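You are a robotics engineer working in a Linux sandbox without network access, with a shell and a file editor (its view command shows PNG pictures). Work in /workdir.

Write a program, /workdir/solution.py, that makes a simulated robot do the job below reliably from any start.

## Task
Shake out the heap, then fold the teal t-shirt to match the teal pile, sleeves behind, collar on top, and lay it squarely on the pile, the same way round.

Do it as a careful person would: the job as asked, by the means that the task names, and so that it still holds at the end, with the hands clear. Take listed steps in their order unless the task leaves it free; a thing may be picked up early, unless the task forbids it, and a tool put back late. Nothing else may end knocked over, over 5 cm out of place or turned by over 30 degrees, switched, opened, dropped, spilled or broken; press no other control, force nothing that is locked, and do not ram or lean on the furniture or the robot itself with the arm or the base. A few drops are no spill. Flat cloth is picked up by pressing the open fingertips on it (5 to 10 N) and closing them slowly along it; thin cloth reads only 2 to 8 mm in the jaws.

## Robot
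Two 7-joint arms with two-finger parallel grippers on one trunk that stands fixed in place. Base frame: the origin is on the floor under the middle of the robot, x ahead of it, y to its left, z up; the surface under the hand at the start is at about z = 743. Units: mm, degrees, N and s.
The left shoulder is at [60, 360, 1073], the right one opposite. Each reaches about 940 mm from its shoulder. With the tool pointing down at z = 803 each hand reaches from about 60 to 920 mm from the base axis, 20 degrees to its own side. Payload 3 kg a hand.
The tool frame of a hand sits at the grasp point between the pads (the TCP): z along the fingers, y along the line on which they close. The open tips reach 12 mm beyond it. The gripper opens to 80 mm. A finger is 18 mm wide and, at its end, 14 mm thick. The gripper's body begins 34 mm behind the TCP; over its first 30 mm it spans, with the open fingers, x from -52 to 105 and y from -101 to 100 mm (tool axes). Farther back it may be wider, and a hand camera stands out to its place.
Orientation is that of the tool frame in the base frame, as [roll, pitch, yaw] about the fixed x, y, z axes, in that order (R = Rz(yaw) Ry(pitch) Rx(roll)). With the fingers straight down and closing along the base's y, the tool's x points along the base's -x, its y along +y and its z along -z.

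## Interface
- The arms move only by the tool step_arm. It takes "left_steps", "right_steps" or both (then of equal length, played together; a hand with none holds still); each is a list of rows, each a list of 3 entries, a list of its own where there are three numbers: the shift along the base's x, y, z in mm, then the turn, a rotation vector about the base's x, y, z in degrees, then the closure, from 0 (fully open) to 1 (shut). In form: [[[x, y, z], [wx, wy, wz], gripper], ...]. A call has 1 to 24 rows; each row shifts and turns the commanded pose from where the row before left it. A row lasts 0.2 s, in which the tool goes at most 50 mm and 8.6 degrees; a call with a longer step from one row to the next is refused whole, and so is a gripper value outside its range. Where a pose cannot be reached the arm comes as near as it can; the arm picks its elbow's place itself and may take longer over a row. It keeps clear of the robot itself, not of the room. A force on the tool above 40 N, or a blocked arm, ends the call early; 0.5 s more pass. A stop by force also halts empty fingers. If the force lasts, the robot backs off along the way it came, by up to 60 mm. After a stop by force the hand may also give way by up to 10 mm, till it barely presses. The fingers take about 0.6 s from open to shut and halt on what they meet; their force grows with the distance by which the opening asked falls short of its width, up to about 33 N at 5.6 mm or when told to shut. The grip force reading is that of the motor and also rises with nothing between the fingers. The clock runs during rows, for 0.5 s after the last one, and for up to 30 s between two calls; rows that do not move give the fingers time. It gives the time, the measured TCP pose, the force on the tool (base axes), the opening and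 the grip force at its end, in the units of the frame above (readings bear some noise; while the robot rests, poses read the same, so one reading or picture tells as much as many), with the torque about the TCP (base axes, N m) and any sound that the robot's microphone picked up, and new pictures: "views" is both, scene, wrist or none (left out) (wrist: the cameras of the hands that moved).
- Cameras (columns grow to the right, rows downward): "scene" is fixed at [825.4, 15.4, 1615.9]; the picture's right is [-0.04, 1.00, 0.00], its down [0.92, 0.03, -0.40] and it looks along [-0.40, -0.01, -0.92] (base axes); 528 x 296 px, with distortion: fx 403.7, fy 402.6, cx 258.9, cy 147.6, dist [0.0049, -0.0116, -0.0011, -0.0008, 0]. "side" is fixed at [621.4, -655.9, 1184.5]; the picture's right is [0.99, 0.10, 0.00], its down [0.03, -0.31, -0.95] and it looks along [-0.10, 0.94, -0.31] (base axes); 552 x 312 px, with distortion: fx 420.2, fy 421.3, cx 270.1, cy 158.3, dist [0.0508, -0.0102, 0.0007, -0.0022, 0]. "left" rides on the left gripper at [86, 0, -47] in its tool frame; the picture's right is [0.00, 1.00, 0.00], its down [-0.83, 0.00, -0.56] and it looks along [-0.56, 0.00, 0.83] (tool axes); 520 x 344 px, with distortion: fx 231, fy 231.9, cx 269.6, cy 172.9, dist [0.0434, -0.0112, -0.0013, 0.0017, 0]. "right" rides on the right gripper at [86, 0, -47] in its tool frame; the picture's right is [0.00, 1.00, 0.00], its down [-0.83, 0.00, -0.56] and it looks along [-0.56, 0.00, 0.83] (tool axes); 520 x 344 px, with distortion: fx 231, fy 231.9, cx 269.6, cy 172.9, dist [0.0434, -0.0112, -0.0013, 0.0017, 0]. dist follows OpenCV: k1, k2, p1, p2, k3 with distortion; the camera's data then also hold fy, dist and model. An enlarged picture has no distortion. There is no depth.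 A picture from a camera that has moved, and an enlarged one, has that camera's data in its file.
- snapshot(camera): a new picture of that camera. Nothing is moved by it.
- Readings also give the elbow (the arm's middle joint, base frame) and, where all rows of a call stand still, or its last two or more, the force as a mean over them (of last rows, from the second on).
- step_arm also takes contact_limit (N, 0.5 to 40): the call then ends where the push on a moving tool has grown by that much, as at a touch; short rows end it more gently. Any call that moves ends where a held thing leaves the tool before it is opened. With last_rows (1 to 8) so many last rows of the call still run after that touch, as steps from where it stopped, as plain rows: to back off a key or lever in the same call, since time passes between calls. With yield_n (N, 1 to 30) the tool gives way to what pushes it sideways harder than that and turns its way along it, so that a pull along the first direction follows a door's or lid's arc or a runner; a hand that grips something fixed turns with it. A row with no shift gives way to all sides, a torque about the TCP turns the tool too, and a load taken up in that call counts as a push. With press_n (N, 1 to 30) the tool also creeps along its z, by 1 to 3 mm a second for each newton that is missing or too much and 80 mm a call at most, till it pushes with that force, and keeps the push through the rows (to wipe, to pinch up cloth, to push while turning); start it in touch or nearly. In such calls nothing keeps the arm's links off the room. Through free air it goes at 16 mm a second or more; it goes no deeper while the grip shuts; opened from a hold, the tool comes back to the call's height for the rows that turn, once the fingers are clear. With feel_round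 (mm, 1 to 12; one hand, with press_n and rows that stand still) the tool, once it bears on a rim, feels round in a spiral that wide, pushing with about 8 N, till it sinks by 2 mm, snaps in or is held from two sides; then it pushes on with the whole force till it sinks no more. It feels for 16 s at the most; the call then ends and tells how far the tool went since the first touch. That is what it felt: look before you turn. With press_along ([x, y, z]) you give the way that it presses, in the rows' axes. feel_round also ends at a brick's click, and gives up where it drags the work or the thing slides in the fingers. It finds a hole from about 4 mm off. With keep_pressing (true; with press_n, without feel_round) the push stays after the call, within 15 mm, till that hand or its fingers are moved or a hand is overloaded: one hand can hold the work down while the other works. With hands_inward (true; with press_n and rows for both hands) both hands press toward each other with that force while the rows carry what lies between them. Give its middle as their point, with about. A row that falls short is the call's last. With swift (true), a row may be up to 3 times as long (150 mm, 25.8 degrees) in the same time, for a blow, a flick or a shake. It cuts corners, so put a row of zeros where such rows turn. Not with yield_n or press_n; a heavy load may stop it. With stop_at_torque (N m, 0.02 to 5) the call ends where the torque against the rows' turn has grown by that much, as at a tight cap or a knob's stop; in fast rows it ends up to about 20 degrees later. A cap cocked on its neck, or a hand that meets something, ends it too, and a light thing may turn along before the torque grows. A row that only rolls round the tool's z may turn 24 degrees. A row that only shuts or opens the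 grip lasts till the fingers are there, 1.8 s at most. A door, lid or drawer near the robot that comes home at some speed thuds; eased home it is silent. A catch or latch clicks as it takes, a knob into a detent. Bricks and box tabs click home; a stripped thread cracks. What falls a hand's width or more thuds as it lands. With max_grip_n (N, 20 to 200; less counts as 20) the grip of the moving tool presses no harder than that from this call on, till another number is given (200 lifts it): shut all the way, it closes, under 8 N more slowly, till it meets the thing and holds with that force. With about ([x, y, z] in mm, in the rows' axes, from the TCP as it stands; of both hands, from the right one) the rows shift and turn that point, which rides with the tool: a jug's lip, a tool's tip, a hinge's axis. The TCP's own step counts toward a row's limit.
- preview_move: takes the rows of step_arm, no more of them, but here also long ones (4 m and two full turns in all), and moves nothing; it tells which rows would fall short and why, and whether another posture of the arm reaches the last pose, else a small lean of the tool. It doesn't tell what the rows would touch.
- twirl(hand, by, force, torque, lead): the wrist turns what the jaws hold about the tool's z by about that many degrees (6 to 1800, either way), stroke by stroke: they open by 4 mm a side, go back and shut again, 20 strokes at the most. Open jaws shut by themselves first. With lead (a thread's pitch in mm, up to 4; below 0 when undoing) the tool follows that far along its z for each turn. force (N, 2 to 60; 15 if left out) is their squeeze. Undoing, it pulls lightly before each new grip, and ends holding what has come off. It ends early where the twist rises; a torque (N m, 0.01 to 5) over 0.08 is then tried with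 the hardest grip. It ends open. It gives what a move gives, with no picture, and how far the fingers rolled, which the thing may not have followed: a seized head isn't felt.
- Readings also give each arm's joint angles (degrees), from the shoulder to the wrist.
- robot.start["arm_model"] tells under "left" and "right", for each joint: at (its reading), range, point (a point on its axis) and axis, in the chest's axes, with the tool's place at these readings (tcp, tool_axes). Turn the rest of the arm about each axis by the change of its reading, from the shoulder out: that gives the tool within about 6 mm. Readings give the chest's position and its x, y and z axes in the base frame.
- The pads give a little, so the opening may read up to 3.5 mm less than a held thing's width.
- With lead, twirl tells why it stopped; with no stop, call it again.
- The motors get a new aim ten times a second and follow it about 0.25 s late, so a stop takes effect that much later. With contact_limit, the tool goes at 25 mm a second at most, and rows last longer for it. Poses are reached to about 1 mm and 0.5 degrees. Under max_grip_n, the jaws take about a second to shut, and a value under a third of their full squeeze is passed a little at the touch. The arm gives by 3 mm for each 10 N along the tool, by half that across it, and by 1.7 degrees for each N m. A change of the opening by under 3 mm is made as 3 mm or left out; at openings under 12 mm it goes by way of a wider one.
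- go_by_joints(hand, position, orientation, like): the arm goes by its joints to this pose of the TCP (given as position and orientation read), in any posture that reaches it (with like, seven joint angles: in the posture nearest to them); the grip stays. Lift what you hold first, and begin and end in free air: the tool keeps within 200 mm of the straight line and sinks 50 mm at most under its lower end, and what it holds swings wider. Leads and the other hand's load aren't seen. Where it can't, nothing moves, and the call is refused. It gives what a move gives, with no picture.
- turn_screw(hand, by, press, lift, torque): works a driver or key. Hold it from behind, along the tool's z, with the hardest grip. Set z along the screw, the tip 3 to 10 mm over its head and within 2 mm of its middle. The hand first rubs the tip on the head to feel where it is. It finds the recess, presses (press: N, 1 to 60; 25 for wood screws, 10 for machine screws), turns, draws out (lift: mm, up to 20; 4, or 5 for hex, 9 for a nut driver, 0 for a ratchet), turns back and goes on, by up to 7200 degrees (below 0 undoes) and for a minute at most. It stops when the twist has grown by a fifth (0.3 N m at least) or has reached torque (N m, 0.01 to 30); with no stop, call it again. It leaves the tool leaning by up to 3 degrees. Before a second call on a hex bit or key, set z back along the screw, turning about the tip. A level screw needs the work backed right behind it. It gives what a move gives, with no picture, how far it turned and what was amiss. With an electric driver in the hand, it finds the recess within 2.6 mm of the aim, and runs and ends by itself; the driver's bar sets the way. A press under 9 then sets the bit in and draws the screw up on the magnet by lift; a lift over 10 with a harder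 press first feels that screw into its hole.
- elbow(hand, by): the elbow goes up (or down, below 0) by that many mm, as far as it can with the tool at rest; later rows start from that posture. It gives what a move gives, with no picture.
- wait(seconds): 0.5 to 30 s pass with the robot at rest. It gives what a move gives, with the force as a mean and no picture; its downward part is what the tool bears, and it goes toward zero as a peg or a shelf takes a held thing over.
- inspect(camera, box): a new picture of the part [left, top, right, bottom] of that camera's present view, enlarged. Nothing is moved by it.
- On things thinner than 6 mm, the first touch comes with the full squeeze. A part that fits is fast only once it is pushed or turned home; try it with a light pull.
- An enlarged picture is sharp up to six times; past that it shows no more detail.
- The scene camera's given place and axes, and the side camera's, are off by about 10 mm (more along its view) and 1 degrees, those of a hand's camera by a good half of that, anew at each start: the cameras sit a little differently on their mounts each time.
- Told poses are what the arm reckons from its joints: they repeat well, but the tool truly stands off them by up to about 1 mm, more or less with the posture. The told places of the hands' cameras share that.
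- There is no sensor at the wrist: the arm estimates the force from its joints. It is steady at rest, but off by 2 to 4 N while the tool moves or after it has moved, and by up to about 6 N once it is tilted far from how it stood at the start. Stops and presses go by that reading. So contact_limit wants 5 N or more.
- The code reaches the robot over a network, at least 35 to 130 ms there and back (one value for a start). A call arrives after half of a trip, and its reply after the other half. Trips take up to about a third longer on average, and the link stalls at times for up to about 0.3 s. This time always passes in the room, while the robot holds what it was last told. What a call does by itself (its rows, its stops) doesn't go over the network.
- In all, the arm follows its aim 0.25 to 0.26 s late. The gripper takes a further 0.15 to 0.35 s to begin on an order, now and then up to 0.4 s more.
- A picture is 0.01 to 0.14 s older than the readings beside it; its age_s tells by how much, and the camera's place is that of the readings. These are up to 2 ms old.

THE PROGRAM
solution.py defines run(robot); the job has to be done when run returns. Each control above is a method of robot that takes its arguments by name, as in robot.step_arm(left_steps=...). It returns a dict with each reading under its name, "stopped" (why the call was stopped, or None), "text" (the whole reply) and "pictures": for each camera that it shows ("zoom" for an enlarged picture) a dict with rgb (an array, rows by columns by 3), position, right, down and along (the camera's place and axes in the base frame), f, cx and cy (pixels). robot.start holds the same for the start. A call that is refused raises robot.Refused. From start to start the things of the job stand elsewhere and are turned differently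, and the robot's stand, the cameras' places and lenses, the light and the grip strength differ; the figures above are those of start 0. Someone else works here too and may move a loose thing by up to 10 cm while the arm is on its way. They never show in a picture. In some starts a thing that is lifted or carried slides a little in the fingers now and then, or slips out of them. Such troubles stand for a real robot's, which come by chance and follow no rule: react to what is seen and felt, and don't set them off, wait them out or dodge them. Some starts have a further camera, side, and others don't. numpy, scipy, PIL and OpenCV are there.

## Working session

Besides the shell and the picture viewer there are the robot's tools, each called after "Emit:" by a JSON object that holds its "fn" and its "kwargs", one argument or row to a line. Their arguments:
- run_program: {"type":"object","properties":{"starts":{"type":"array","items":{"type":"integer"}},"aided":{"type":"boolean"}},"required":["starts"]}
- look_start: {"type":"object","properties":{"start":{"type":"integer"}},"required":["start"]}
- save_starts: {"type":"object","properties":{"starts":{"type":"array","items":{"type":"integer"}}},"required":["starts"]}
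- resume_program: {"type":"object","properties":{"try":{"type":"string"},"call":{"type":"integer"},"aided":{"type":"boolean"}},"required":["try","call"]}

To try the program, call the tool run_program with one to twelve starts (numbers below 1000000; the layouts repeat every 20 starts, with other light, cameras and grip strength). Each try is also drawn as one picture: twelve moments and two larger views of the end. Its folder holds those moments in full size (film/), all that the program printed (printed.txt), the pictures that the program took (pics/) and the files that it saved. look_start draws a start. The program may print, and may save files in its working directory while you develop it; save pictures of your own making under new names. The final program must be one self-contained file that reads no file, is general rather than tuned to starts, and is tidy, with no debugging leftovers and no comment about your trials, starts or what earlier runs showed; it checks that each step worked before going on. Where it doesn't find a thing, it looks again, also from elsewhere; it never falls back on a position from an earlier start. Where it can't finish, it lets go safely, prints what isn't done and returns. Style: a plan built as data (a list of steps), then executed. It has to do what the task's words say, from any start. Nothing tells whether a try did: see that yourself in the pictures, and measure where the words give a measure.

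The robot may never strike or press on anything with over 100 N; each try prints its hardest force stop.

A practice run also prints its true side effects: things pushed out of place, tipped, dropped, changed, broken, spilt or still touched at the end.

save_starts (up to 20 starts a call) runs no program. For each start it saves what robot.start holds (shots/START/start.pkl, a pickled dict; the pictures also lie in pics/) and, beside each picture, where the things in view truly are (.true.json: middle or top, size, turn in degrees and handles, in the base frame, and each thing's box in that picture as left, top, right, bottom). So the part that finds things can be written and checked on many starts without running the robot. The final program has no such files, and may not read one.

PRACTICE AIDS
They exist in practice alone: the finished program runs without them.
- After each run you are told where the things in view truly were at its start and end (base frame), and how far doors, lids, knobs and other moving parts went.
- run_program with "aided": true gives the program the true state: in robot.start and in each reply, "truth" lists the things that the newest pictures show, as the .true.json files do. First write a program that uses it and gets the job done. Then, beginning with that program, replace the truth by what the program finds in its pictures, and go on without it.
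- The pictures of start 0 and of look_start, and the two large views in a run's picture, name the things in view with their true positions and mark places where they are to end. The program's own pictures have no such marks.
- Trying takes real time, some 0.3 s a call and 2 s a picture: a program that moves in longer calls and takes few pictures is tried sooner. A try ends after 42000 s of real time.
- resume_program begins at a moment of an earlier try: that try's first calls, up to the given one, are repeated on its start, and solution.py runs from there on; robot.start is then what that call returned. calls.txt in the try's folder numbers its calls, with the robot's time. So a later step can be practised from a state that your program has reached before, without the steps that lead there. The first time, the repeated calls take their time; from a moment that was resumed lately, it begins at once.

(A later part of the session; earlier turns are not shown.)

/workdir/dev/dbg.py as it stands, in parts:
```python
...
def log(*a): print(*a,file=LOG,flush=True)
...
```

View /workdir/v/t1.png

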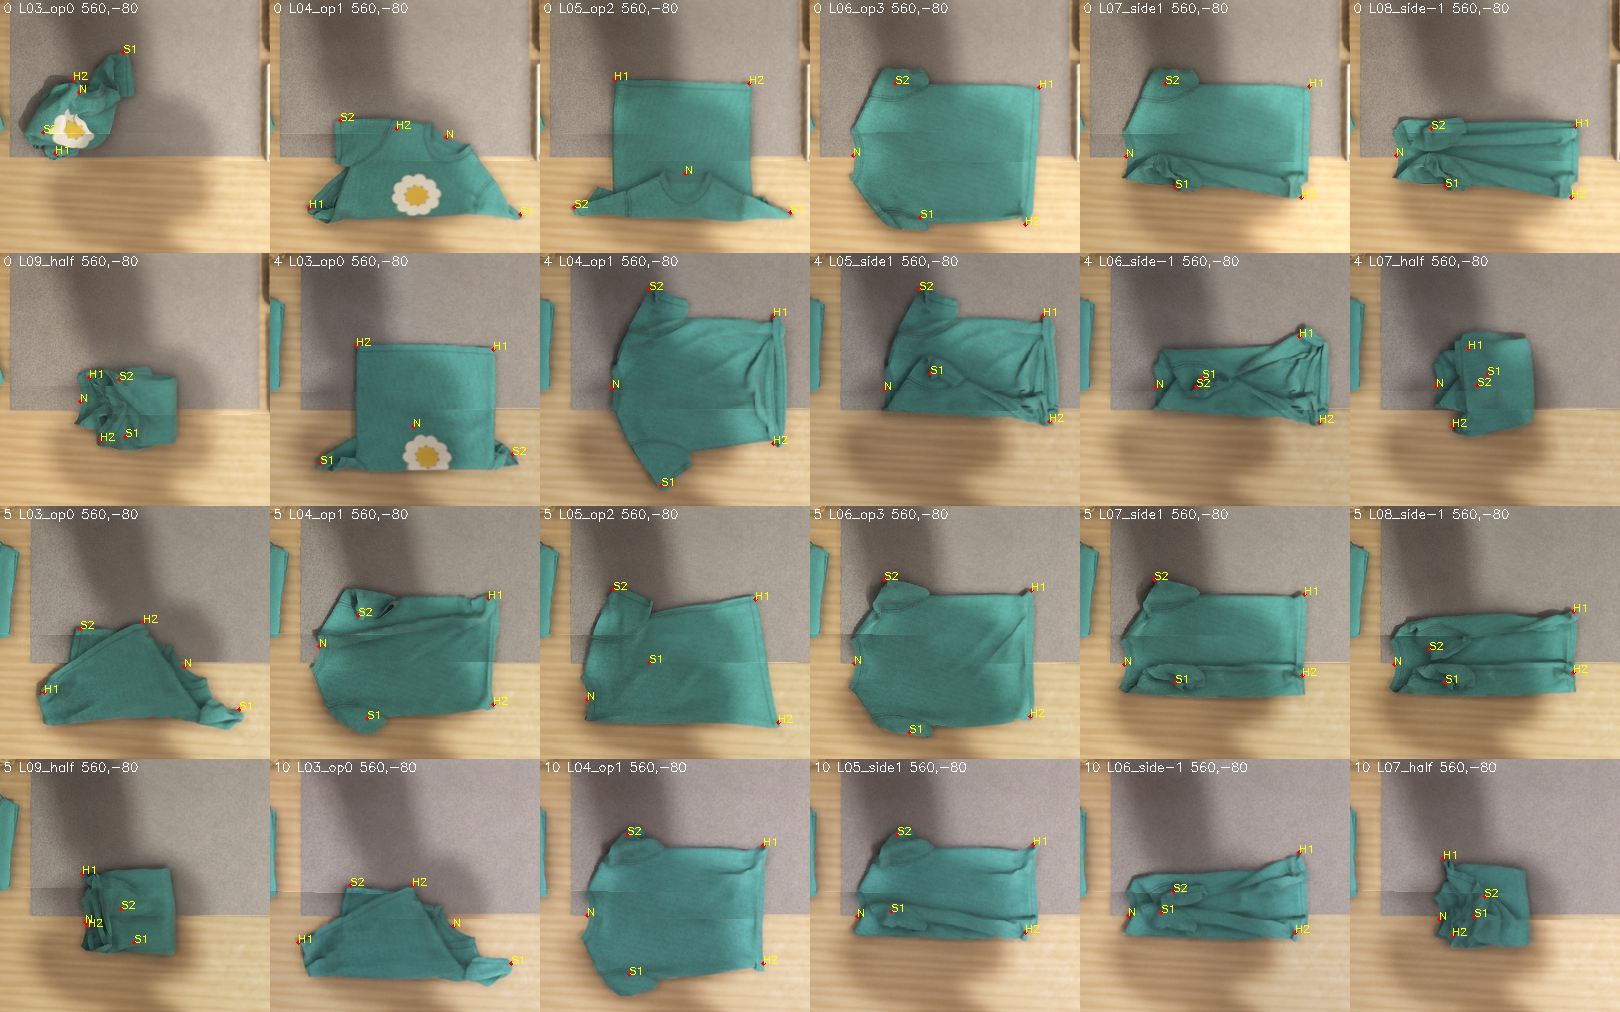

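View /workdir/v/t2.png

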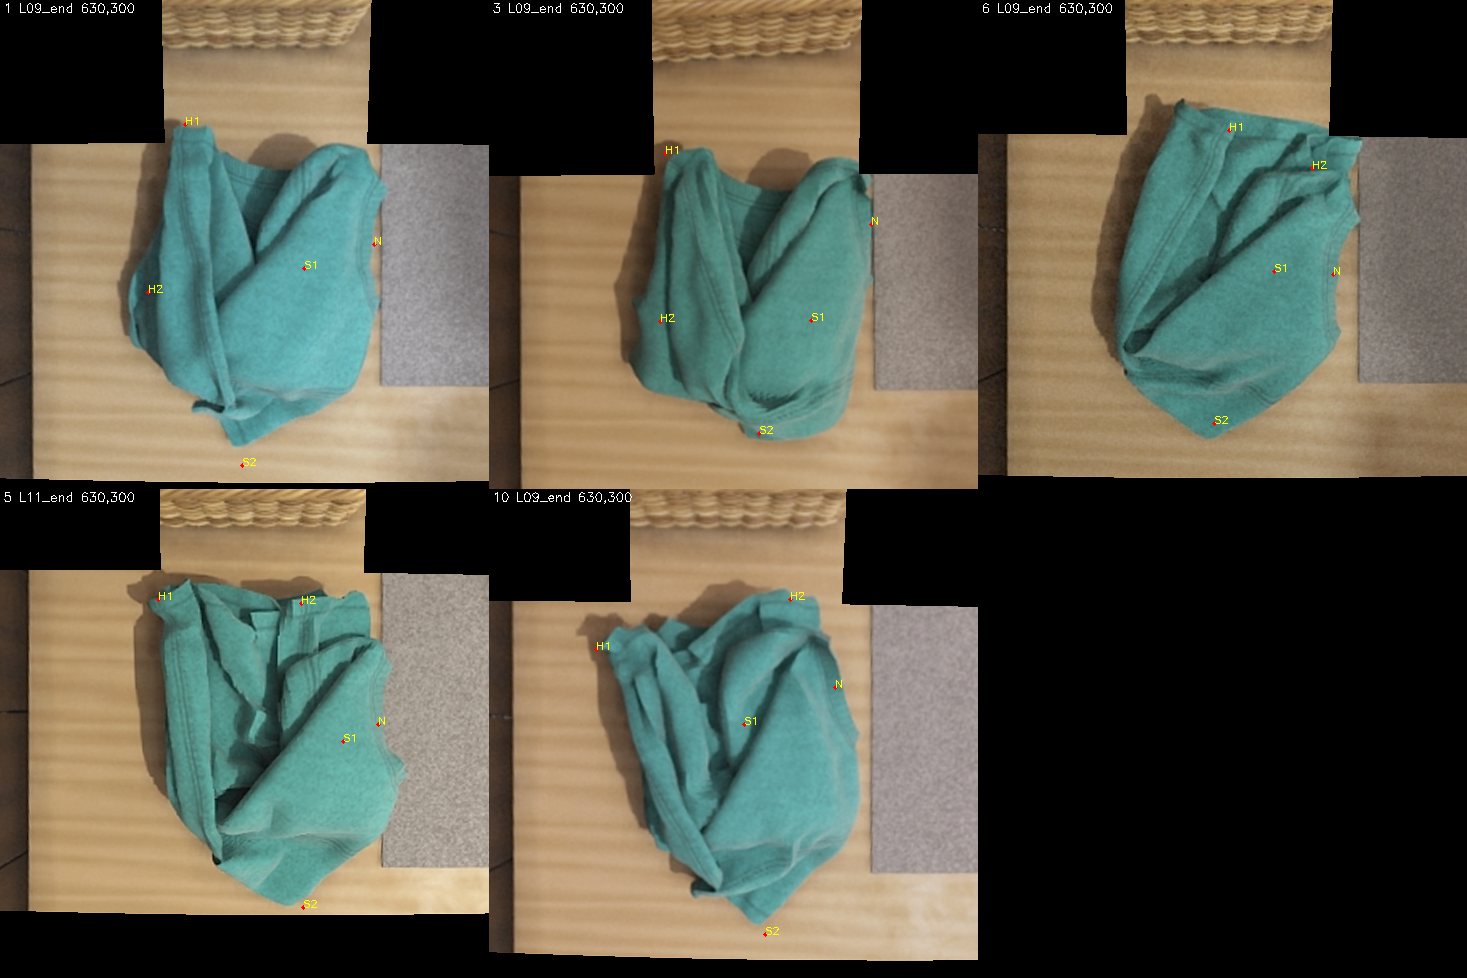

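View /workdir/v/t.png

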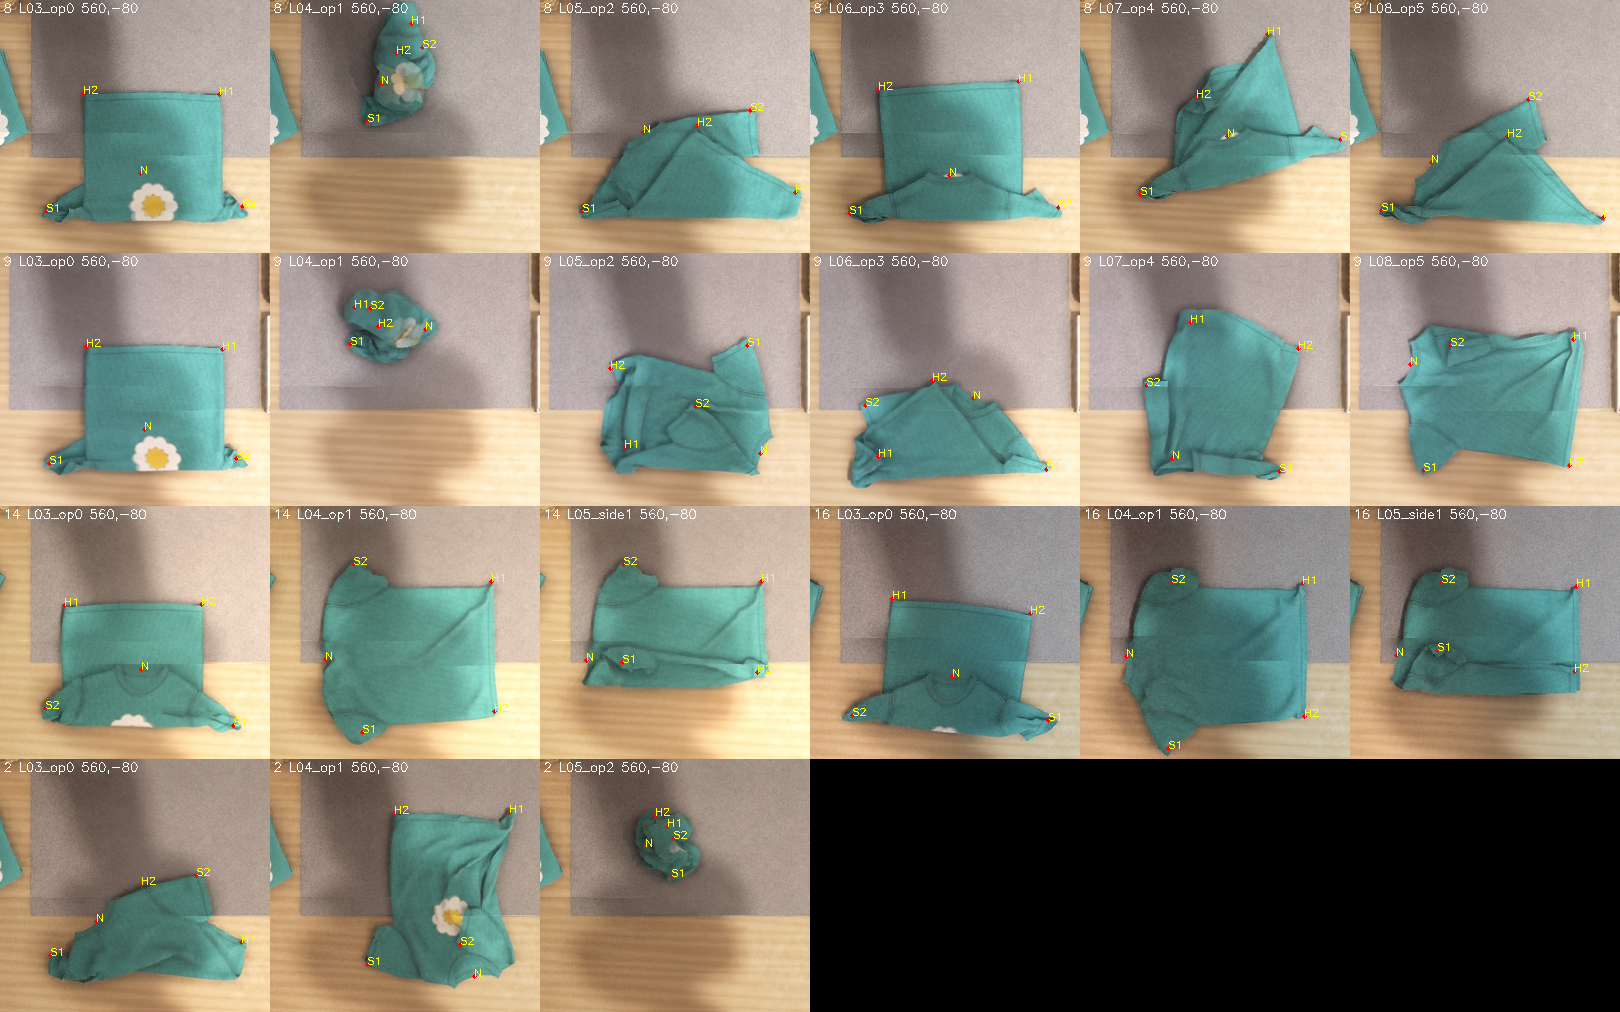

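```bash
cd /workdir && cat > tmp/c.py <<'E'
import sys,re,glob
for s in sys.argv[2].split(','):
    L=open(f'/workdir/runs/{sys.argv[1]}_start{s}/log.txt').read().split('\n'); last=0; lt=0; a,b=(map(int,sys.argv[3].split('-')) if len(sys.argv)>3 else (0,999))
    print('==',s); on=False
    for l in L:
        m=re.match(r'\[(\d+) +(\d+)s +([\d.]+)\] (.*?) \| l (.*?) E.*?\| r (.*?) E\[.*?\](.*)',l)
        if m:
            on=a<=int(m[1])<=b
            if on: print(m[1],'%4d'%(int(m[2])-last),'%4.1f'%(float(m[3])-lt),m[4][:38],'|',m[5].replace(' ',''),'|',m[6].replace(' ',''),m[7][:110])
            last=int(m[2]); lt=float(m[3])
        elif on and (l.startswith(('TROUBLE','HEM','span','FOLD','Box','trouble','      X')) or l.startswith('      T') and len(sys.argv)>4): print('   ',l.strip()[:150].replace(', ',','))
E
python3 tmp/c.py 019 6; cat runs/019_start14/printed.txt
```

```text
== 6
1    9  1.9 survey/views_from n2 c0.6 swift | [590,150,1189.8]F[1.3,-0.5,0.2]o80.0 | [589,-290,1190.7]F[-0.4,0.0,-3.6]o80.0  
4   15  2.9 survey/views_from n5 c0.0 swift | [600,300,1059.8]F[-0.5,-0.6,-0.4]o80.0 | [600,-281,1060.1]F[2.0,-2.5,-0.5]o80.0  
7   12  2.5 survey/views_from n4 c0.0 swift | [520,200,1020.0]F[1.2,-1.6,0.8]o80.0 | [520,-199,1019.4]F[0.1,-1.9,-0.6]o80.0  
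    Box(middle=array([616.46337891,288.82931519]),along=array([ 0.97780241,-0.20952909]),length=215.99905395507812,width=183.17283630371094) {'left':
10   16  3.5 look_at_pile/views_from n3 c1.9 swift | [662,290,1039.4]F[1.3,-2.0,0.5]o80.0 | [600,-300,1129.2]F[-0.6,0.8,-1.9]o80.0  
    Box(middle=array([618.38446045,288.56860352]),along=array([ 0.97717638,-0.21242959]),length=218.8481903076172,width=184.43458557128906)
    trouble 0.04612894708577642
13   17  3.3 spread/pinch n5 c1.1 swift | [613,48,960.4]F[-0.3,-1.5,1.2]o33.6 | [722,-123,959.6]F[-0.9,-2.7,-0.8]o33.6  
14   54  1.7 spread/pinch n5 c0.0  | [612,48,762.5]F[1.1,-0.2,2.0]o33.6 | [722,-122,762.2]F[-1.0,-0.3,0.4]o33.6  
15  491  3.8 spread/pinch n3 c0.0 press_n max_grip_ | [613,47,759.9]F[-1.7,-1.4,6.4]o3.2 | [724,-122,758.7]F[0.7,0.7,7.1]o3.2  
16  229  2.5 spread n5 c0.0 swift | [571,53,1196.9]F[0.3,-1.5,-0.2]o2.9 | [569,-191,1195.3]F[-2.1,-1.0,-1.4]o3.2  
17  248  3.9 spread/stretch n7 c0.0 contact_limit | [570,112,1198.3]F[0.4,-1.0,1.1]o2.9 | [569,-252,1200.6]F[0.1,-0.2,-1.4]o3.2  
18  212  3.0 spread/stretch n7 c0.0 contact_limit | [569,159,1199.3]F[-0.2,-4.1,0.3]o2.6 | [570,-300,1200.5]F[-1.2,2.1,-0.8]o3.2  stopped in row 7 (left hand): the force on the tool changed by as much as was asked; the commanded pose now l
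19  231  3.1 spread n11 c0.0 swift | [791,125,1182.8]F[-0.1,-3.4,-0.8]o2.6 | [790,-325,1184.1]F[-0.9,1.0,-0.8]o3.2  
20  213  2.8 spread n9 c0.0 swift | [365,114,770.4]F[1.5,-0.5,1.5]o2.6 | [365,-312,770.2]F[-1.0,-0.2,-0.8]o2.9  
21  128  2.0 spread/let_go n4 c0.0  | [365,113,895.6]F[0.4,-1.7,0.7]o33.6 | [365,-312,895.3]F[-2.2,-1.7,-2.7]o34.2  
    span 447.10039207127664
22    9  2.1 look/views_from n6 c0.0 swift | [570,60,1170.3]F[-0.3,-1.5,0.3]o80.0 | [570,-240,1170.2]F[0.0,-1.1,-1.2]o80.0  
23    4  1.5 views_from/untwist n0 c0.0 hand like | [570,60,1170.7]F[0.2,-2.1,1.7]o80.0 | [570,-240,1170.2]F[-1.4,-1.1,-1.2]o80.0  
26    9  1.6 look/views_from n2 c0.0 swift | [700,60,1119.5]F[-0.5,-0.9,0.6]o80.0 | [700,-240,1119.7]F[-0.2,2.1,1.5]o80.0  
    HEM OP
    trouble 0.0
29   19  4.8 spread/pinch n8 c1.8 swift | [602,64,960.1]F[-0.9,-1.4,0.4]o44.1 | [602,-216,960.0]F[-0.8,0.1,0.8]o44.1  
30    6  2.1 pinch/untwist n0 c0.0 hand like | [602,64,960.4]F[-0.2,-0.7,0.3]o33.6 | [601,-216,960.0]F[-2.5,-1.4,-2.6]o33.1  
31   27  1.6 spread/pinch n5 c0.0  | [602,64,762.2]F[0.4,-1.6,0.4]o33.6 | [602,-216,762.1]F[-0.9,-0.1,-0.2]o33.1  
32  261  3.6 spread/pinch n3 c0.0 press_n max_grip_ | [604,63,757.6]F[1.9,-2.7,6.1]o3.2 | [603,-215,757.9]F[-0.5,0.3,6.9]o2.3  
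33  221  3.0 lay_hem/spread n11 c0.1 swift | [698,-69,1196.5]F[0.6,-1.5,-0.4]o3.2 | [441,-72,1195.8]F[-0.2,-1.3,-0.1]o2.3  
34   96  2.0 spread/stretch n4 c0.0 contact_limit | [721,-70,1197.7]F[-2.6,-1.0,0.1]o3.2 | [416,-70,1198.6]F[1.6,0.4,-0.6]o2.3  stopped in row 4 (right hand): the force on the tool changed by as much as was asked; the commanded pose now 
35   91  2.1 spread/untwist n0 c0.4 hand like | [720,-70,1197.7]F[-2.9,-1.9,-1.3]o3.2 | [416,-70,1198.6]F[1.9,-0.4,-0.5]o2.3  
36  182  3.2 lay_hem/spread n12 c0.0 swift | [647,167,1184.7]F[-0.5,-0.6,-1.3]o3.2 | [354,165,1185.5]F[0.4,-1.3,1.5]o2.3  
37  246  4.2 lay_hem/spread n13 c0.1 swift | [638,-266,769.4]F[-0.3,-1.0,0.4]o3.2 | [361,-266,769.4]F[1.3,-1.2,-0.6]o2.0  
38  101  1.8 spread/let_go n4 c0.0  | [639,-266,893.7]F[1.5,-1.6,-0.6]o34.2 | [360,-265,894.4]F[0.3,-0.9,-1.5]o34.2  
    span 292.29999999999995
39   15  3.1 look/views_from n10 c0.1 swift | [570,59,1170.5]F[-0.7,-2.0,0.7]o80.0 | [570,-240,1169.9]F[-0.7,-0.8,-2.6]o80.0  
42   10  1.8 look/views_from n2 c0.0 swift | [701,61,1120.2]F[0.3,-0.4,1.1]o80.0 | [699,-240,1119.3]F[1.2,0.5,-0.5]o80.0  
    FOLD 1 [ 518.5 -293. ] [-0.04958262  0.99877003] [306.   4.] [-0.99784544 -0.06560849] 158.1563011321727
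    trouble 0.0
45   18  3.7 fold_side/pinch n5 c0.9 swift | [326,6,960.1]F[-0.8,-0.4,1.7]o36.8 | [377,-279,959.8]F[1.9,-1.0,0.2]o37.1  
46   47  2.1 fold_side/pinch n6 c0.0  | [326,5,759.7]F[0.7,-0.9,1.9]o29.9 | [378,-280,758.7]F[-0.3,-0.5,-2.2]o29.0  
47  319  3.3 fold_side/pinch n3 c0.0 press_n max_gr | [326,5,757.0]F[0.8,-1.0,6.7]o3.2 | [378,-282,756.6]F[1.6,-2.3,7.7]o4.1  
48  217  1.9 fold_side n6 c0.0 swift | [486,14,771.0]F[-0.1,-1.5,1.9]o3.2 | [462,-275,771.3]F[-1.7,-0.2,-0.8]o4.1  
49  167  2.0 fold_side/let_go n4 c0.0  | [486,13,895.4]F[0.8,-1.8,0.8]o34.2 | [462,-276,895.6]F[-0.6,-1.0,-1.2]o33.9  
50    8  1.7 look/views_from n5 c0.0 swift | [570,60,1169.5]F[0.5,-1.5,1.2]o79.8 | [570,-241,1169.5]F[-1.2,-0.7,-1.8]o80.0  
51   12  4.7 views_from/untwist n0 c0.0 hand like | [570,60,1169.0]F[-0.3,-2.3,1.1]o79.8 | [570,-241,1169.1]F[0.0,0.3,-0.5]o80.0  
54   10  2.2 look/views_from n2 c0.0 swift | [700,61,1121.1]F[0.4,-1.1,-0.1]o79.8 | [700,-240,1119.6]F[-1.6,2.0,-0.1]o80.0  
    FOLD -1 [ 518.5 -293. ] [-0.04958262  0.99877003] [694.  60.] [0.82644752 0.56301376] 143.6563419148828
    trouble 0.0
57   20  5.8 fold_side/pinch n5 c0.6 swift | [678,49,958.6]F[0.0,-1.6,0.8]o31.9 | [642,-267,959.5]F[-0.1,-0.9,-0.5]o31.9  
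58   79  2.2 fold_side/pinch n5 c0.0  | [678,49,760.8]F[1.1,-0.5,0.4]o28.7 | [643,-267,761.0]F[1.0,-2.0,0.2]o29.0  
59  256  2.9 fold_side/pinch n3 c0.0 press_n max_gr | [678,49,759.0]F[-0.3,-1.0,6.0]o4.3 | [644,-267,758.0]F[-2.2,-1.4,6.6]o3.8  
60  194  2.1 fold_side n6 c0.0 swift | [519,40,770.6]F[0.5,-1.5,0.4]o4.3 | [586,-270,768.9]F[0.4,-1.2,-1.5]o3.8  
61  407  6.3 fold_side/let_go n4 c0.0  | [519,41,894.0]F[0.7,-0.6,0.0]o34.2 | [585,-270,893.6]F[0.7,-2.3,-1.8]o33.9  
62    7  1.9 look/views_from n5 c0.0 swift | [570,60,1169.6]F[-0.7,-0.6,0.9]o80.0 | [571,-240,1169.9]F[-1.3,0.5,-1.4]o80.0  
65    8  1.6 look/views_from n2 c0.0 swift | [700,60,1119.2]F[1.1,-1.1,0.6]o80.0 | [700,-239,1119.4]F[-1.3,-0.7,-1.6]o80.0  
    Box(middle=array([507.6769104 ,-91.18463135]),along=array([-0.05547002, 0.99846035]),length=435.4427490234375,width=188.71209716796875)
    trouble 0.0
68   15  3.9 fold_hem/pinch n5 c0.9 swift | [443,-301,960.6]F[-0.6,-1.8,-0.4]o44.1 | [595,-292,958.7]F[-1.0,-0.1,-1.1]o44.1  
69  110  2.4 fold_hem/pinch n5 c0.0  | [443,-301,762.4]F[2.0,-1.6,1.3]o44.1 | [595,-292,766.8]F[-2.9,0.1,-0.4]o44.1  
70  374  4.2 fold_hem/pinch n3 c0.0 press_n max_gri | [445,-301,757.2]F[0.4,-0.7,7.6]o2.6 | [593,-291,761.1]F[-0.8,4.1,10.8]o4.3  
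71  390  4.1 fold_hem n14 c0.4 swift | [425,14,779.2]F[1.4,-1.4,1.1]o2.6 | [576,22,778.0]F[-1.4,-0.5,0.6]o4.3  
72  446  6.3 fold_hem/let_go n4 c0.0  | [425,15,867.3]F[0.9,-1.2,-0.1]o33.6 | [577,22,903.9]F[-0.8,-1.5,-0.5]o34.2  
    X ['left hand out of reach,approached as far as the arm can: row 4 (row 4: the arm would meet the other arm; short by 37.0 mm and 0.0 degrees)']
73    7  2.0 look/views_from n4 c0.1 swift | [570,59,1170.1]F[0.7,-1.8,-0.5]o79.5 | [570,-240,1170.2]F[-1.9,0.3,-0.4]o80.0  
74    4  1.8 views_from/untwist n0 c0.0 hand like | [569,59,1169.9]F[0.4,-1.9,0.7]o79.5 | [570,-240,1170.4]F[-1.7,-0.5,-0.1]o80.0  
77    9  1.4 look/views_from n2 c0.0 swift | [699,60,1119.9]F[0.5,-1.9,0.0]o79.5 | [699,-240,1120.4]F[-1.2,-1.3,-0.9]o80.0  
    Box(middle=array([502.35751343,-56.65340424]),along=array([-0.03701166, 0.99931483]),length=223.7738800048828,width=193.79441833496094)
80   11  2.7 look_at_pile/views_from n3 c0.4 swift | [664,287,1040.5]F[-0.2,-2.8,-0.6]o79.5 | [601,-301,1129.5]F[-1.0,1.8,0.1]o80.0  
    Box(middle=array([618.33935547,288.36099243]),along=array([ 0.97717635,-0.21242972]),length=218.8481903076172,width=184.0097198486328)
    trouble 0.1482706297747427
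83   15  4.3 onto_pile/pinch n5 c1.0 swift | [576,29,959.8]F[-0.2,-2.1,0.4]o60.3 | [422,23,959.8]F[-1.6,-2.5,1.7]o60.0  
84   33  1.7 onto_pile/pinch n5 c0.0  | [576,29,773.2]F[1.0,-1.7,1.4]o60.3 | [422,24,770.3]F[-0.3,-1.9,-0.8]o60.0  
85  418  5.0 onto_pile/pinch n3 c0.0 press_n max_gr | [571,25,761.6]F[0.2,-1.7,7.2]o4.9 | [427,21,759.2]F[-1.5,-0.5,8.2]o5.8  
86  318  4.1 onto_pile n10 c0.3 swift | [606,3,1025.9]F[-0.3,-0.6,0.3]o4.6 | [574,-137,1026.5]F[-1.5,0.8,-0.1]o5.5  
87  180  2.6 onto_pile n5 c0.1 swift | [516,384,1022.3]F[-0.9,-0.9,0.8]o4.6 | [482,244,1023.0]F[-0.3,-1.1,-1.1]o5.5  
88  301  4.0 onto_pile n10 c0.5 swift | [722,340,813.2]F[0.9,-1.9,1.8]o4.6 | [690,199,812.7]F[-0.2,1.0,1.8]o5.5  
89  126  2.6 onto_pile/let_go n4 c0.0  | [722,341,937.1]F[1.3,-1.5,0.5]o33.6 | [690,199,937.1]F[-1.3,-0.2,-1.0]o34.5  
90    8  2.1 look_at_pile/views_from n6 c0.0 swift | [663,288,1039.5]F[-0.1,-1.6,1.1]o79.5 | [600,-300,1129.1]F[0.3,0.0,-1.7]o79.5  
93   10  2.8 views_from n5 c0.0 swift | [600,301,1059.4]F[0.0,-1.2,0.5]o79.5 | [600,-280,1059.4]F[-1.0,-2.7,-0.6]o79.5  
```

```bash
cd /workdir && python3 tmp/c.py 019 8 28-40;  python3 tmp/c.py 019 9 28-40; python3 tmp/c.py 019 0 11-19; python3 tmp/c.py 019 8 72-86; python3 tmp/c.py 019 2 44-60
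```

```text
== 8
29   15  3.8 spread/pinch n7 c0.9 swift | [618,19,959.7]F[0.1,-3.4,0.2]o33.6 | [617,-259,959.0]F[-1.3,1.2,0.2]o34.0  
30   38  1.7 spread/pinch n5 c0.0  | [618,19,761.5]F[1.1,-1.8,0.3]o33.6 | [617,-259,761.5]F[-0.2,-0.9,1.4]o34.0  
31  217  3.0 spread/pinch n3 c0.0 press_n max_grip_ | [619,18,757.6]F[1.3,-2.6,6.8]o0.0 | [617,-258,757.8]F[0.5,-0.2,6.1]o3.4  
32  340  4.6 lay_hem/spread n11 c0.2 swift | [466,-28,1090.9]F[0.0,-3.1,-0.3]o0.0 | [703,-122,1123.2]F[0.6,0.9,0.5]o3.2  
    X ['left hand out of reach,approached as far as the arm can: row 9 (row 9: the arm would meet the other arm; short by 34.0 mm and 14.0 degrees)']
33   81  1.3 lay_hem/spread n3 c0.0 swift | [442,-70,1200.4]F[0.8,-1.4,-2.0]o0.0 | [699,-69,1199.7]F[0.5,2.0,-0.9]o3.2  
    TROUBLE the cloth is not held: None
34  154  2.0 let_go n4 c0.0  | [441,-70,1277.1]F[2.5,-2.4,-2.7]o34.0 | [698,-69,1272.1]F[-0.1,1.9,1.1]o34.4  
    X ['right hand out of reach,approached as far as the arm can: row 3 (row 3: the arm is stretched; short by 5.0 mm and 0.0 degrees)']
35   31  0.8 let_go n2 c0.0  | [442,-70,1289.0]F[3.0,-3.7,-1.3]o34.0 | [697,-70,1274.3]F[0.2,1.5,-0.2]o34.4  
    X ['left hand out of reach,approached as far as the arm can: row 1 (row 1: the arm would meet the other arm; short by 12.0 mm and 0.0 degrees)','rig
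36    5  0.9 let_go n2 c0.0  | [442,-70,1307.1]F[1.8,-4.3,-1.4]o34.0 | [697,-70,1274.8]F[-0.4,2.0,0.2]o34.4  
    X ['right hand out of reach,approached as far as the arm can: row 1 (row 1: the arm is stretched; short by 24.0 mm and 0.0 degrees)']
37    4  0.8 let_go n2 c0.0  | [442,-70,1315.8]F[0.9,-3.0,-2.6]o34.0 | [697,-70,1274.8]F[-0.3,1.9,0.1]o34.4  
    X ['right hand out of reach,approached as far as the arm can: row 1 (row 1: the arm is stretched; short by 25.0 mm and 0.0 degrees)']
38   10  2.9 look/views_from n3 c0.0 swift | [570,60,1171.9]F[1.3,-2.1,-1.4]o80.0 | [570,-240,1170.1]F[-1.3,0.7,1.0]o80.0  
39    6  2.5 views_from/untwist n0 c0.0 hand like | [570,60,1171.9]F[1.5,-1.6,-1.5]o80.0 | [570,-239,1169.9]F[-1.8,-0.1,-1.2]o80.0  
== 9
29   17  3.8 spread/pinch n7 c1.3 swift | [617,14,960.1]F[-1.3,-0.9,0.4]o35.0 | [616,-263,960.4]F[0.0,0.5,1.7]o33.6  
30   61  2.5 spread/pinch n5 c0.0  | [618,15,761.9]F[0.1,-1.1,0.9]o34.1 | [615,-263,762.1]F[-0.4,-1.2,-0.1]o33.6  
31  371  6.0 spread/pinch n3 c0.0 press_n max_grip_ | [619,13,757.3]F[-0.2,-0.9,7.2]o0.0 | [617,-262,758.1]F[0.9,0.8,7.2]o3.4  
32  194  2.9 lay_hem/spread n11 c0.1 swift | [482,-13,1047.0]F[0.3,0.3,0.5]o0.0 | [694,-169,1049.8]F[0.2,0.6,0.2]o3.4  
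    X ['left hand out of reach,approached as far as the arm can: row 7 (row 7: the arm would meet the other arm; short by 3.0 mm and 1.0 degrees)']
33  111  2.0 lay_hem/spread n4 c0.0 swift | [464,-33,1103.4]F[-0.5,-1.3,0.8]o0.0 | [703,-120,1126.3]F[-0.4,-1.1,-0.2]o3.4  
    X ['left hand out of reach,approached as far as the arm can: row 2 (row 2: the arm would meet the other arm; short by 26.0 mm and 11.0 degrees)']
34  105  1.8 lay_hem/spread n2 c0.0 swift | [443,-70,1199.4]F[-0.6,-0.3,0.2]o0.0 | [698,-66,1200.1]F[-0.2,-2.5,-0.5]o3.4  
    TROUBLE the cloth is not held: None
35  138  2.7 let_go n4 c0.0  | [443,-71,1325.0]F[0.4,0.3,0.3]o34.1 | [697,-67,1302.8]F[-1.4,-0.9,-0.1]o34.3  
    X ['right hand out of reach,approached as far as the arm can: row 4 (row 4: the arm is stretched; short by 22.0 mm and 0.0 degrees)']
36   13  1.8 look/views_from n3 c0.0 swift | [571,60,1169.8]F[1.2,0.3,0.2]o79.9 | [570,-241,1170.1]F[1.3,-1.4,0.7]o79.9  
37    4  2.0 views_from/untwist n0 c0.0 hand like | [570,60,1170.1]F[-0.4,0.3,0.1]o79.9 | [570,-240,1169.8]F[2.0,-1.3,-1.1]o79.9  
40   11  1.9 look/views_from n2 c0.0 swift | [699,58,1120.7]F[0.2,0.2,1.3]o79.9 | [700,-240,1119.8]F[0.0,-0.2,-0.9]o79.9  
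    trouble 0.0
== 0
13   20  4.9 spread/pinch n4 c1.2 swift | [597,82,963.5]F[-0.9,-0.3,0.2]o34.0 | [777,-5,960.1]F[-2.1,-2.6,1.5]o33.8  
    X ['left hand out of reach,approached as far as the arm can: row 4 (row 4: the arm would meet the other arm; short by 13.0 mm and 2.0 degrees)']
14   67  1.6 spread/pinch n5 c0.0  | [595,70,762.2]F[-0.2,-1.1,1.1]o34.0 | [778,-5,762.2]F[-0.8,-1.9,2.1]o33.8  
15  448  3.1 spread/pinch n3 c0.0 press_n max_grip_ | [596,69,759.0]F[-1.2,-0.6,6.9]o5.0 | [778,-5,756.9]F[0.5,-2.8,5.6]o1.9  
16  135  1.1 spread n9 c0.1 swift | [595,70,777.2]F[0.1,-0.1,-0.7]o4.8 | [778,-6,831.4]F[-0.9,-2.0,-0.3]o1.9  
    X ['left hand out of reach,approached as far as the arm can: row 1 (row 1: the arm would meet the other arm; short by 52.0 mm and 6.0 degrees)']
17  169  1.8 spread n8 c0.0 swift | [568,68,1039.2]F[0.1,0.0,-0.8]o4.6 | [675,-118,1039.2]F[-0.9,-2.7,0.9]o0.0  stopped in row 5 (right hand): the held thing left the tool; the commanded pose is now the measured one
    TROUBLE the cloth is not held: stopped in row 5 (right hand): the held thing left the tool; the commanded pose is now the measured one
18  129  1.8 let_go n4 c0.0  | [568,68,1164.5]F[1.2,0.2,0.2]o33.6 | [674,-119,1164.0]F[-0.2,-1.2,0.7]o34.0  
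19   30  1.4 look/views_from n4 c0.0 swift | [570,60,1170.5]F[0.0,0.2,-1.8]o79.8 | [570,-239,1171.1]F[1.2,-0.1,-0.3]o79.8  
== 8
72    8  1.3 look/views_from n2 c0.0 swift | [700,60,1119.8]F[-0.9,-2.5,-3.0]o79.6 | [700,-240,1119.1]F[-0.5,0.3,0.2]o80.0  
    HEM OP
    trouble 0.0
75   15  3.3 spread/pinch n7 c1.2 swift | [629,52,960.5]F[3.2,-1.5,-0.5]o34.2 | [646,-232,960.8]F[-0.9,0.3,1.4]o33.4  
76    4  1.8 pinch/untwist n0 c0.0 hand like | [629,52,960.5]F[0.3,-2.5,-0.9]o34.2 | [645,-232,960.5]F[0.3,0.6,0.4]o33.4  
77   39  1.5 spread/pinch n5 c0.0  | [628,52,762.9]F[2.2,-3.1,0.7]o34.2 | [646,-232,761.8]F[-0.8,0.8,2.5]o33.4  
78  204  2.6 spread/pinch n3 c0.0 press_n max_grip_ | [629,51,757.8]F[1.8,-3.0,6.0]o1.7 | [646,-232,757.5]F[-2.8,1.5,8.7]o2.5  
79  183  3.0 lay_hem/spread n11 c0.1 swift | [550,37,937.9]F[0.1,-1.8,-0.5]o0.0 | [683,-204,939.7]F[-0.4,0.2,-0.9]o2.5  stopped in row 5 (left hand): the held thing left the tool; the commanded pose is now the measured one
    TROUBLE the cloth is not held: stopped in row 5 (left hand): the held thing left the tool; the commanded pose is now the measured one
80   83  1.9 let_go n4 c0.0  | [549,37,1062.8]F[1.4,-3.2,0.3]o34.0 | [682,-204,1065.2]F[-1.3,-0.8,0.6]o34.4  
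81    5  1.9 look/views_from n6 c0.0 swift | [570,60,1170.5]F[1.0,-1.7,-1.7]o79.8 | [571,-241,1170.1]F[-1.4,1.1,-0.3]o80.0  
82    7  3.8 views_from/untwist n0 c0.0 hand like | [570,60,1170.6]F[0.9,-3.3,-2.9]o79.8 | [571,-240,1170.0]F[-0.2,0.1,-0.5]o80.0  
85    7  1.0 look/views_from n2 c0.0 swift | [699,60,1119.4]F[1.8,-3.0,-4.2]o79.8 | [700,-241,1119.6]F[-1.6,1.2,0.0]o80.0  
    trouble 0.0
== 2
46   17  4.9 spread/pinch n7 c2.0 swift | [709,-73,959.5]F[-0.9,1.8,0.2]o36.0 | [710,-318,959.3]F[0.4,-0.7,-1.4]o36.0  
47   31  1.6 spread/pinch n5 c0.0  | [709,-73,763.5]F[-1.9,1.3,2.2]o33.1 | [710,-318,761.7]F[-0.2,0.3,0.2]o32.9  
48  206  3.5 spread/pinch n3 c0.0 press_n max_grip_ | [709,-73,758.3]F[-2.0,-0.7,7.4]o0.0 | [711,-318,754.9]F[-2.7,-0.2,7.8]o4.3  
49  247  3.7 lay_hem/spread n11 c0.1 swift | [457,-70,1196.5]F[-1.5,0.5,0.1]o0.0 | [682,-71,1196.2]F[0.0,1.4,-0.4]o4.3  
    TROUBLE the cloth is not held: None
50  241  2.9 let_go n4 c0.0  | [457,-69,1306.3]F[-1.1,1.9,-0.2]o34.1 | [681,-71,1297.3]F[1.2,1.2,-1.7]o34.3  
    X ['left hand out of reach,approached as far as the arm can: row 4 (row 4: the arm would meet the other arm; short by 15.0 mm and 0.0 degrees)','rig
51   14  2.6 look/views_from n3 c0.0 swift | [570,60,1169.9]F[-2.1,0.8,0.0]o79.9 | [571,-240,1170.2]F[0.1,-0.9,-0.9]o79.9  
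54   10  2.1 look/views_from n2 c0.0 swift | [699,60,1120.4]F[-1.0,0.2,-2.2]o79.9 | [700,-240,1119.7]F[0.7,-0.3,-1.3]o79.9  
    trouble 3.2071425407884533
57   21  5.4 spread/pinch n8 c1.2 swift | [706,-17,959.8]F[-0.4,-0.9,0.9]o33.1 | [591,-75,959.8]F[-0.5,-1.0,-0.3]o33.8  
58  108  1.7 spread/pinch n5 c0.0  | [706,-17,763.7]F[-0.2,-0.2,2.0]o33.1 | [592,-74,764.1]F[-0.2,-0.9,5.8]o33.6  
```

```bash
cd /workdir && for s in 0 1 3 6 4 5 10; do python3 tmp/c.py 019 $s | grep -E '==|onto_pile|fold_hem|Box' | tail -12 | grep -E '==|press_n|onto_pile n|pinch n. c0.0' | cut -c1-200; done; ls runs/019_start6/pics | sed -n '250,275p' | tr '\n' ' '
```

```text
96   32  1.6 fold_hem/pinch n5 c0.0  | [414,-282,763.9]F[0.9,0.0,1.1]o44.1 | [552,-287,768.0]F[0.6,-2.7,1.0]o43.9  
97  271  3.9 fold_hem/pinch n3 c0.0 press_n max_gri | [417,-282,756.8]F[-3.4,1.7,7.8]o1.9 | [549,-285,761.3]F[4.1,-2.0,5.0]o3.8  
111   68  2.4 onto_pile/pinch n5 c0.0  | [567,30,772.5]F[-0.8,-0.5,-0.8]o49.6 | [417,28,768.7]F[1.2,-2.5,0.8]o50.0  
112  187  3.2 onto_pile/pinch n3 c0.0 press_n max_gr | [562,25,762.3]F[-0.6,-0.7,7.4]o3.6 | [419,26,760.8]F[-0.2,-0.6,0.7]o0.0  
113  179  3.2 onto_pile n13 c0.2 swift | [561,11,809.3]F[-1.0,-0.8,-1.6]o2.5 | [420,12,809.9]F[-1.5,-2.2,0.0]o0.0  
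114  187  3.5 onto_pile n10 c0.0 swift | [561,0,1037.1]F[0.6,-0.3,-1.5]o2.1 | [620,-130,1035.9]F[-1.0,-3.8,1.0]o0.0  
85  102  2.5 onto_pile/pinch n5 c0.0  | [580,37,772.7]F[2.6,1.7,-0.5]o44.0 | [421,32,771.1]F[0.1,0.1,0.1]o44.0  
86  304  4.1 onto_pile/pinch n3 c0.0 press_n max_gr | [576,31,762.2]F[2.3,3.5,5.1]o3.4 | [426,27,759.0]F[-3.8,-0.3,6.9]o2.5  
87  275  4.5 onto_pile n12 c0.1 swift | [596,14,1037.2]F[0.8,3.7,-1.3]o3.4 | [584,-136,1038.6]F[-0.7,0.1,0.5]o2.5  
89  123  2.4 onto_pile n5 c0.0 swift | [491,368,1033.6]F[2.3,0.0,1.5]o3.4 | [479,217,1035.1]F[-1.7,1.0,-0.1]o2.5  
90  187  2.8 onto_pile n11 c0.0 swift | [714,347,813.7]F[-0.6,3.0,2.5]o3.4 | [703,197,815.4]F[-2.5,0.1,0.8]o2.5  
68  267  3.5 fold_hem/pinch n3 c0.0 press_n max_gri | [468,-291,757.3]F[-1.0,1.6,5.9]o1.9 | [615,-274,760.8]F[0.8,-0.6,7.1]o2.5  
82   36  1.6 onto_pile/pinch n5 c0.0  | [601,16,768.2]F[1.9,1.5,-1.1]o43.4 | [440,24,764.9]F[-0.5,-1.0,0.3]o43.9  
83  315  3.6 onto_pile/pinch n3 c0.0 press_n max_gr | [598,15,760.3]F[2.6,4.2,8.5]o2.2 | [444,23,757.0]F[-4.8,-1.3,9.3]o2.9  
84  325  4.1 onto_pile n11 c0.2 swift | [598,5,1051.7]F[0.2,0.0,-1.3]o2.2 | [579,-148,1053.2]F[-0.3,-1.3,-0.4]o2.5  
85  103  1.8 onto_pile n5 c0.0 swift | [480,381,1049.9]F[2.7,1.7,0.0]o2.2 | [455,227,1047.8]F[1.7,-0.8,-0.9]o2.5  
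86  224  3.6 onto_pile n11 c0.1 swift | [715,342,813.7]F[0.6,0.5,-1.6]o2.2 | [691,190,812.5]F[0.0,-0.8,0.2]o2.5  
70  374  4.2 fold_hem/pinch n3 c0.0 press_n max_gri | [445,-301,757.2]F[0.4,-0.7,7.6]o2.6 | [593,-291,761.1]F[-0.8,4.1,10.8]o4.3  
84   33  1.7 onto_pile/pinch n5 c0.0  | [576,29,773.2]F[1.0,-1.7,1.4]o60.3 | [422,24,770.3]F[-0.3,-1.9,-0.8]o60.0  
85  418  5.0 onto_pile/pinch n3 c0.0 press_n max_gr | [571,25,761.6]F[0.2,-1.7,7.2]o4.9 | [427,21,759.2]F[-1.5,-0.5,8.2]o5.8  
86  318  4.1 onto_pile n10 c0.3 swift | [606,3,1025.9]F[-0.3,-0.6,0.3]o4.6 | [574,-137,1026.5]F[-1.5,0.8,-0.1]o5.5  
87  180  2.6 onto_pile n5 c0.1 swift | [516,384,1022.3]F[-0.9,-0.9,0.8]o4.6 | [482,244,1023.0]F[-0.3,-1.1,-1.1]o5.5  
88  301  4.0 onto_pile n10 c0.5 swift | [722,340,813.2]F[0.9,-1.9,1.8]o4.6 | [690,199,812.7]F[-0.2,1.0,1.8]o5.5  
70   90  2.4 fold_hem/pinch n5 c0.0  | [474,-333,762.7]F[0.8,-1.5,0.6]o44.0 | [658,-328,765.9]F[-2.2,0.7,1.4]o44.0  
71  317  3.7 fold_hem/pinch n3 c0.0 press_n max_gri | [477,-334,759.6]F[-0.9,-1.5,7.7]o2.2 | [657,-328,761.2]F[-1.8,1.9,7.9]o2.2  
85   37  1.6 onto_pile/pinch n5 c0.0  | [645,18,771.5]F[0.4,1.0,1.4]o59.6 | [445,6,768.9]F[-0.5,0.4,0.4]o59.0  
86  297  3.4 onto_pile/pinch n3 c0.0 press_n max_gr | [644,17,763.8]F[-0.1,1.5,2.0]o0.0 | [448,4,761.5]F[-1.0,0.6,0.4]o0.0  
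87   71  4.3 onto_pile n11 c0.1 swift | [588,17,1038.9]F[0.2,-0.6,0.5]o0.0 | [591,-177,1038.9]F[-0.4,0.0,1.4]o0.0  
119   73  2.3 onto_pile/pinch n5 c0.0  | [580,22,771.0]F[0.1,0.9,0.6]o50.1 | [420,22,768.3]F[0.4,0.5,0.6]o50.1  
120  308  4.3 onto_pile/pinch n3 c0.0 press_n max_gr | [575,19,761.4]F[1.2,1.8,6.8]o4.4 | [424,20,759.2]F[-0.6,-0.4,7.8]o3.2  
121  485  5.3 onto_pile n12 c0.1 swift | [594,4,1024.7]F[0.9,-0.3,0.1]o4.2 | [586,-147,1025.1]F[1.5,0.1,0.0]o3.2  
123  103  1.6 onto_pile n5 c0.0 swift | [539,364,1020.7]F[1.1,-1.0,1.7]o3.6 | [532,214,1022.0]F[1.6,0.3,1.8]o3.2  
124  207  2.6 onto_pile n10 c0.0 swift | [749,354,814.5]F[-0.4,-0.5,0.8]o3.6 | [714,205,841.9]F[0.5,0.6,1.3]o3.2  
86   68  2.3 onto_pile/pinch n5 c0.0  | [591,10,772.0]F[0.4,-0.1,0.5]o50.4 | [437,10,769.2]F[-1.5,0.2,-0.4]o50.4  
87  266  3.8 onto_pile/pinch n3 c0.0 press_n max_gr | [586,6,761.3]F[1.4,0.4,5.5]o3.4 | [442,6,758.3]F[-3.0,-2.5,8.3]o5.0  
88  371  5.2 onto_pile n11 c0.2 swift | [584,-12,1021.8]F[-0.5,-0.6,-0.2]o3.4 | [595,-156,1022.7]F[1.3,1.2,-0.6]o3.9  
90  107  1.8 onto_pile n5 c0.0 swift | [502,367,1017.6]F[0.3,0.0,-0.2]o3.4 | [512,223,1019.1]F[1.5,0.1,0.0]o3.9  
91  264  3.5 onto_pile n11 c0.0 swift | [710,380,812.9]F[-0.2,1.2,0.4]o3.4 | [693,234,841.9]F[0.9,0.3,0.0]o3.9  
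058_right.png 058_scene.json 058_scene.png 059_left.json 059_left.png 059_right.json 059_right.png 059_scene.json 059_scene.png 060_left.json 060_left.png 060_right.json 060_right.png 060_scene.json 060_scene.png 061_left.json 061_left.png 061_right.json 061_right.png 061_scene.json 061_scene.png 062_left.json 062_left.png 062_right.json 062_right.png 062_scene.json 
```

```bash
cd /workdir && python3 dev/top.py 019 6,5,1 'side-1|half' 0.9 '(150,260)'
```

```text
(no output)
```

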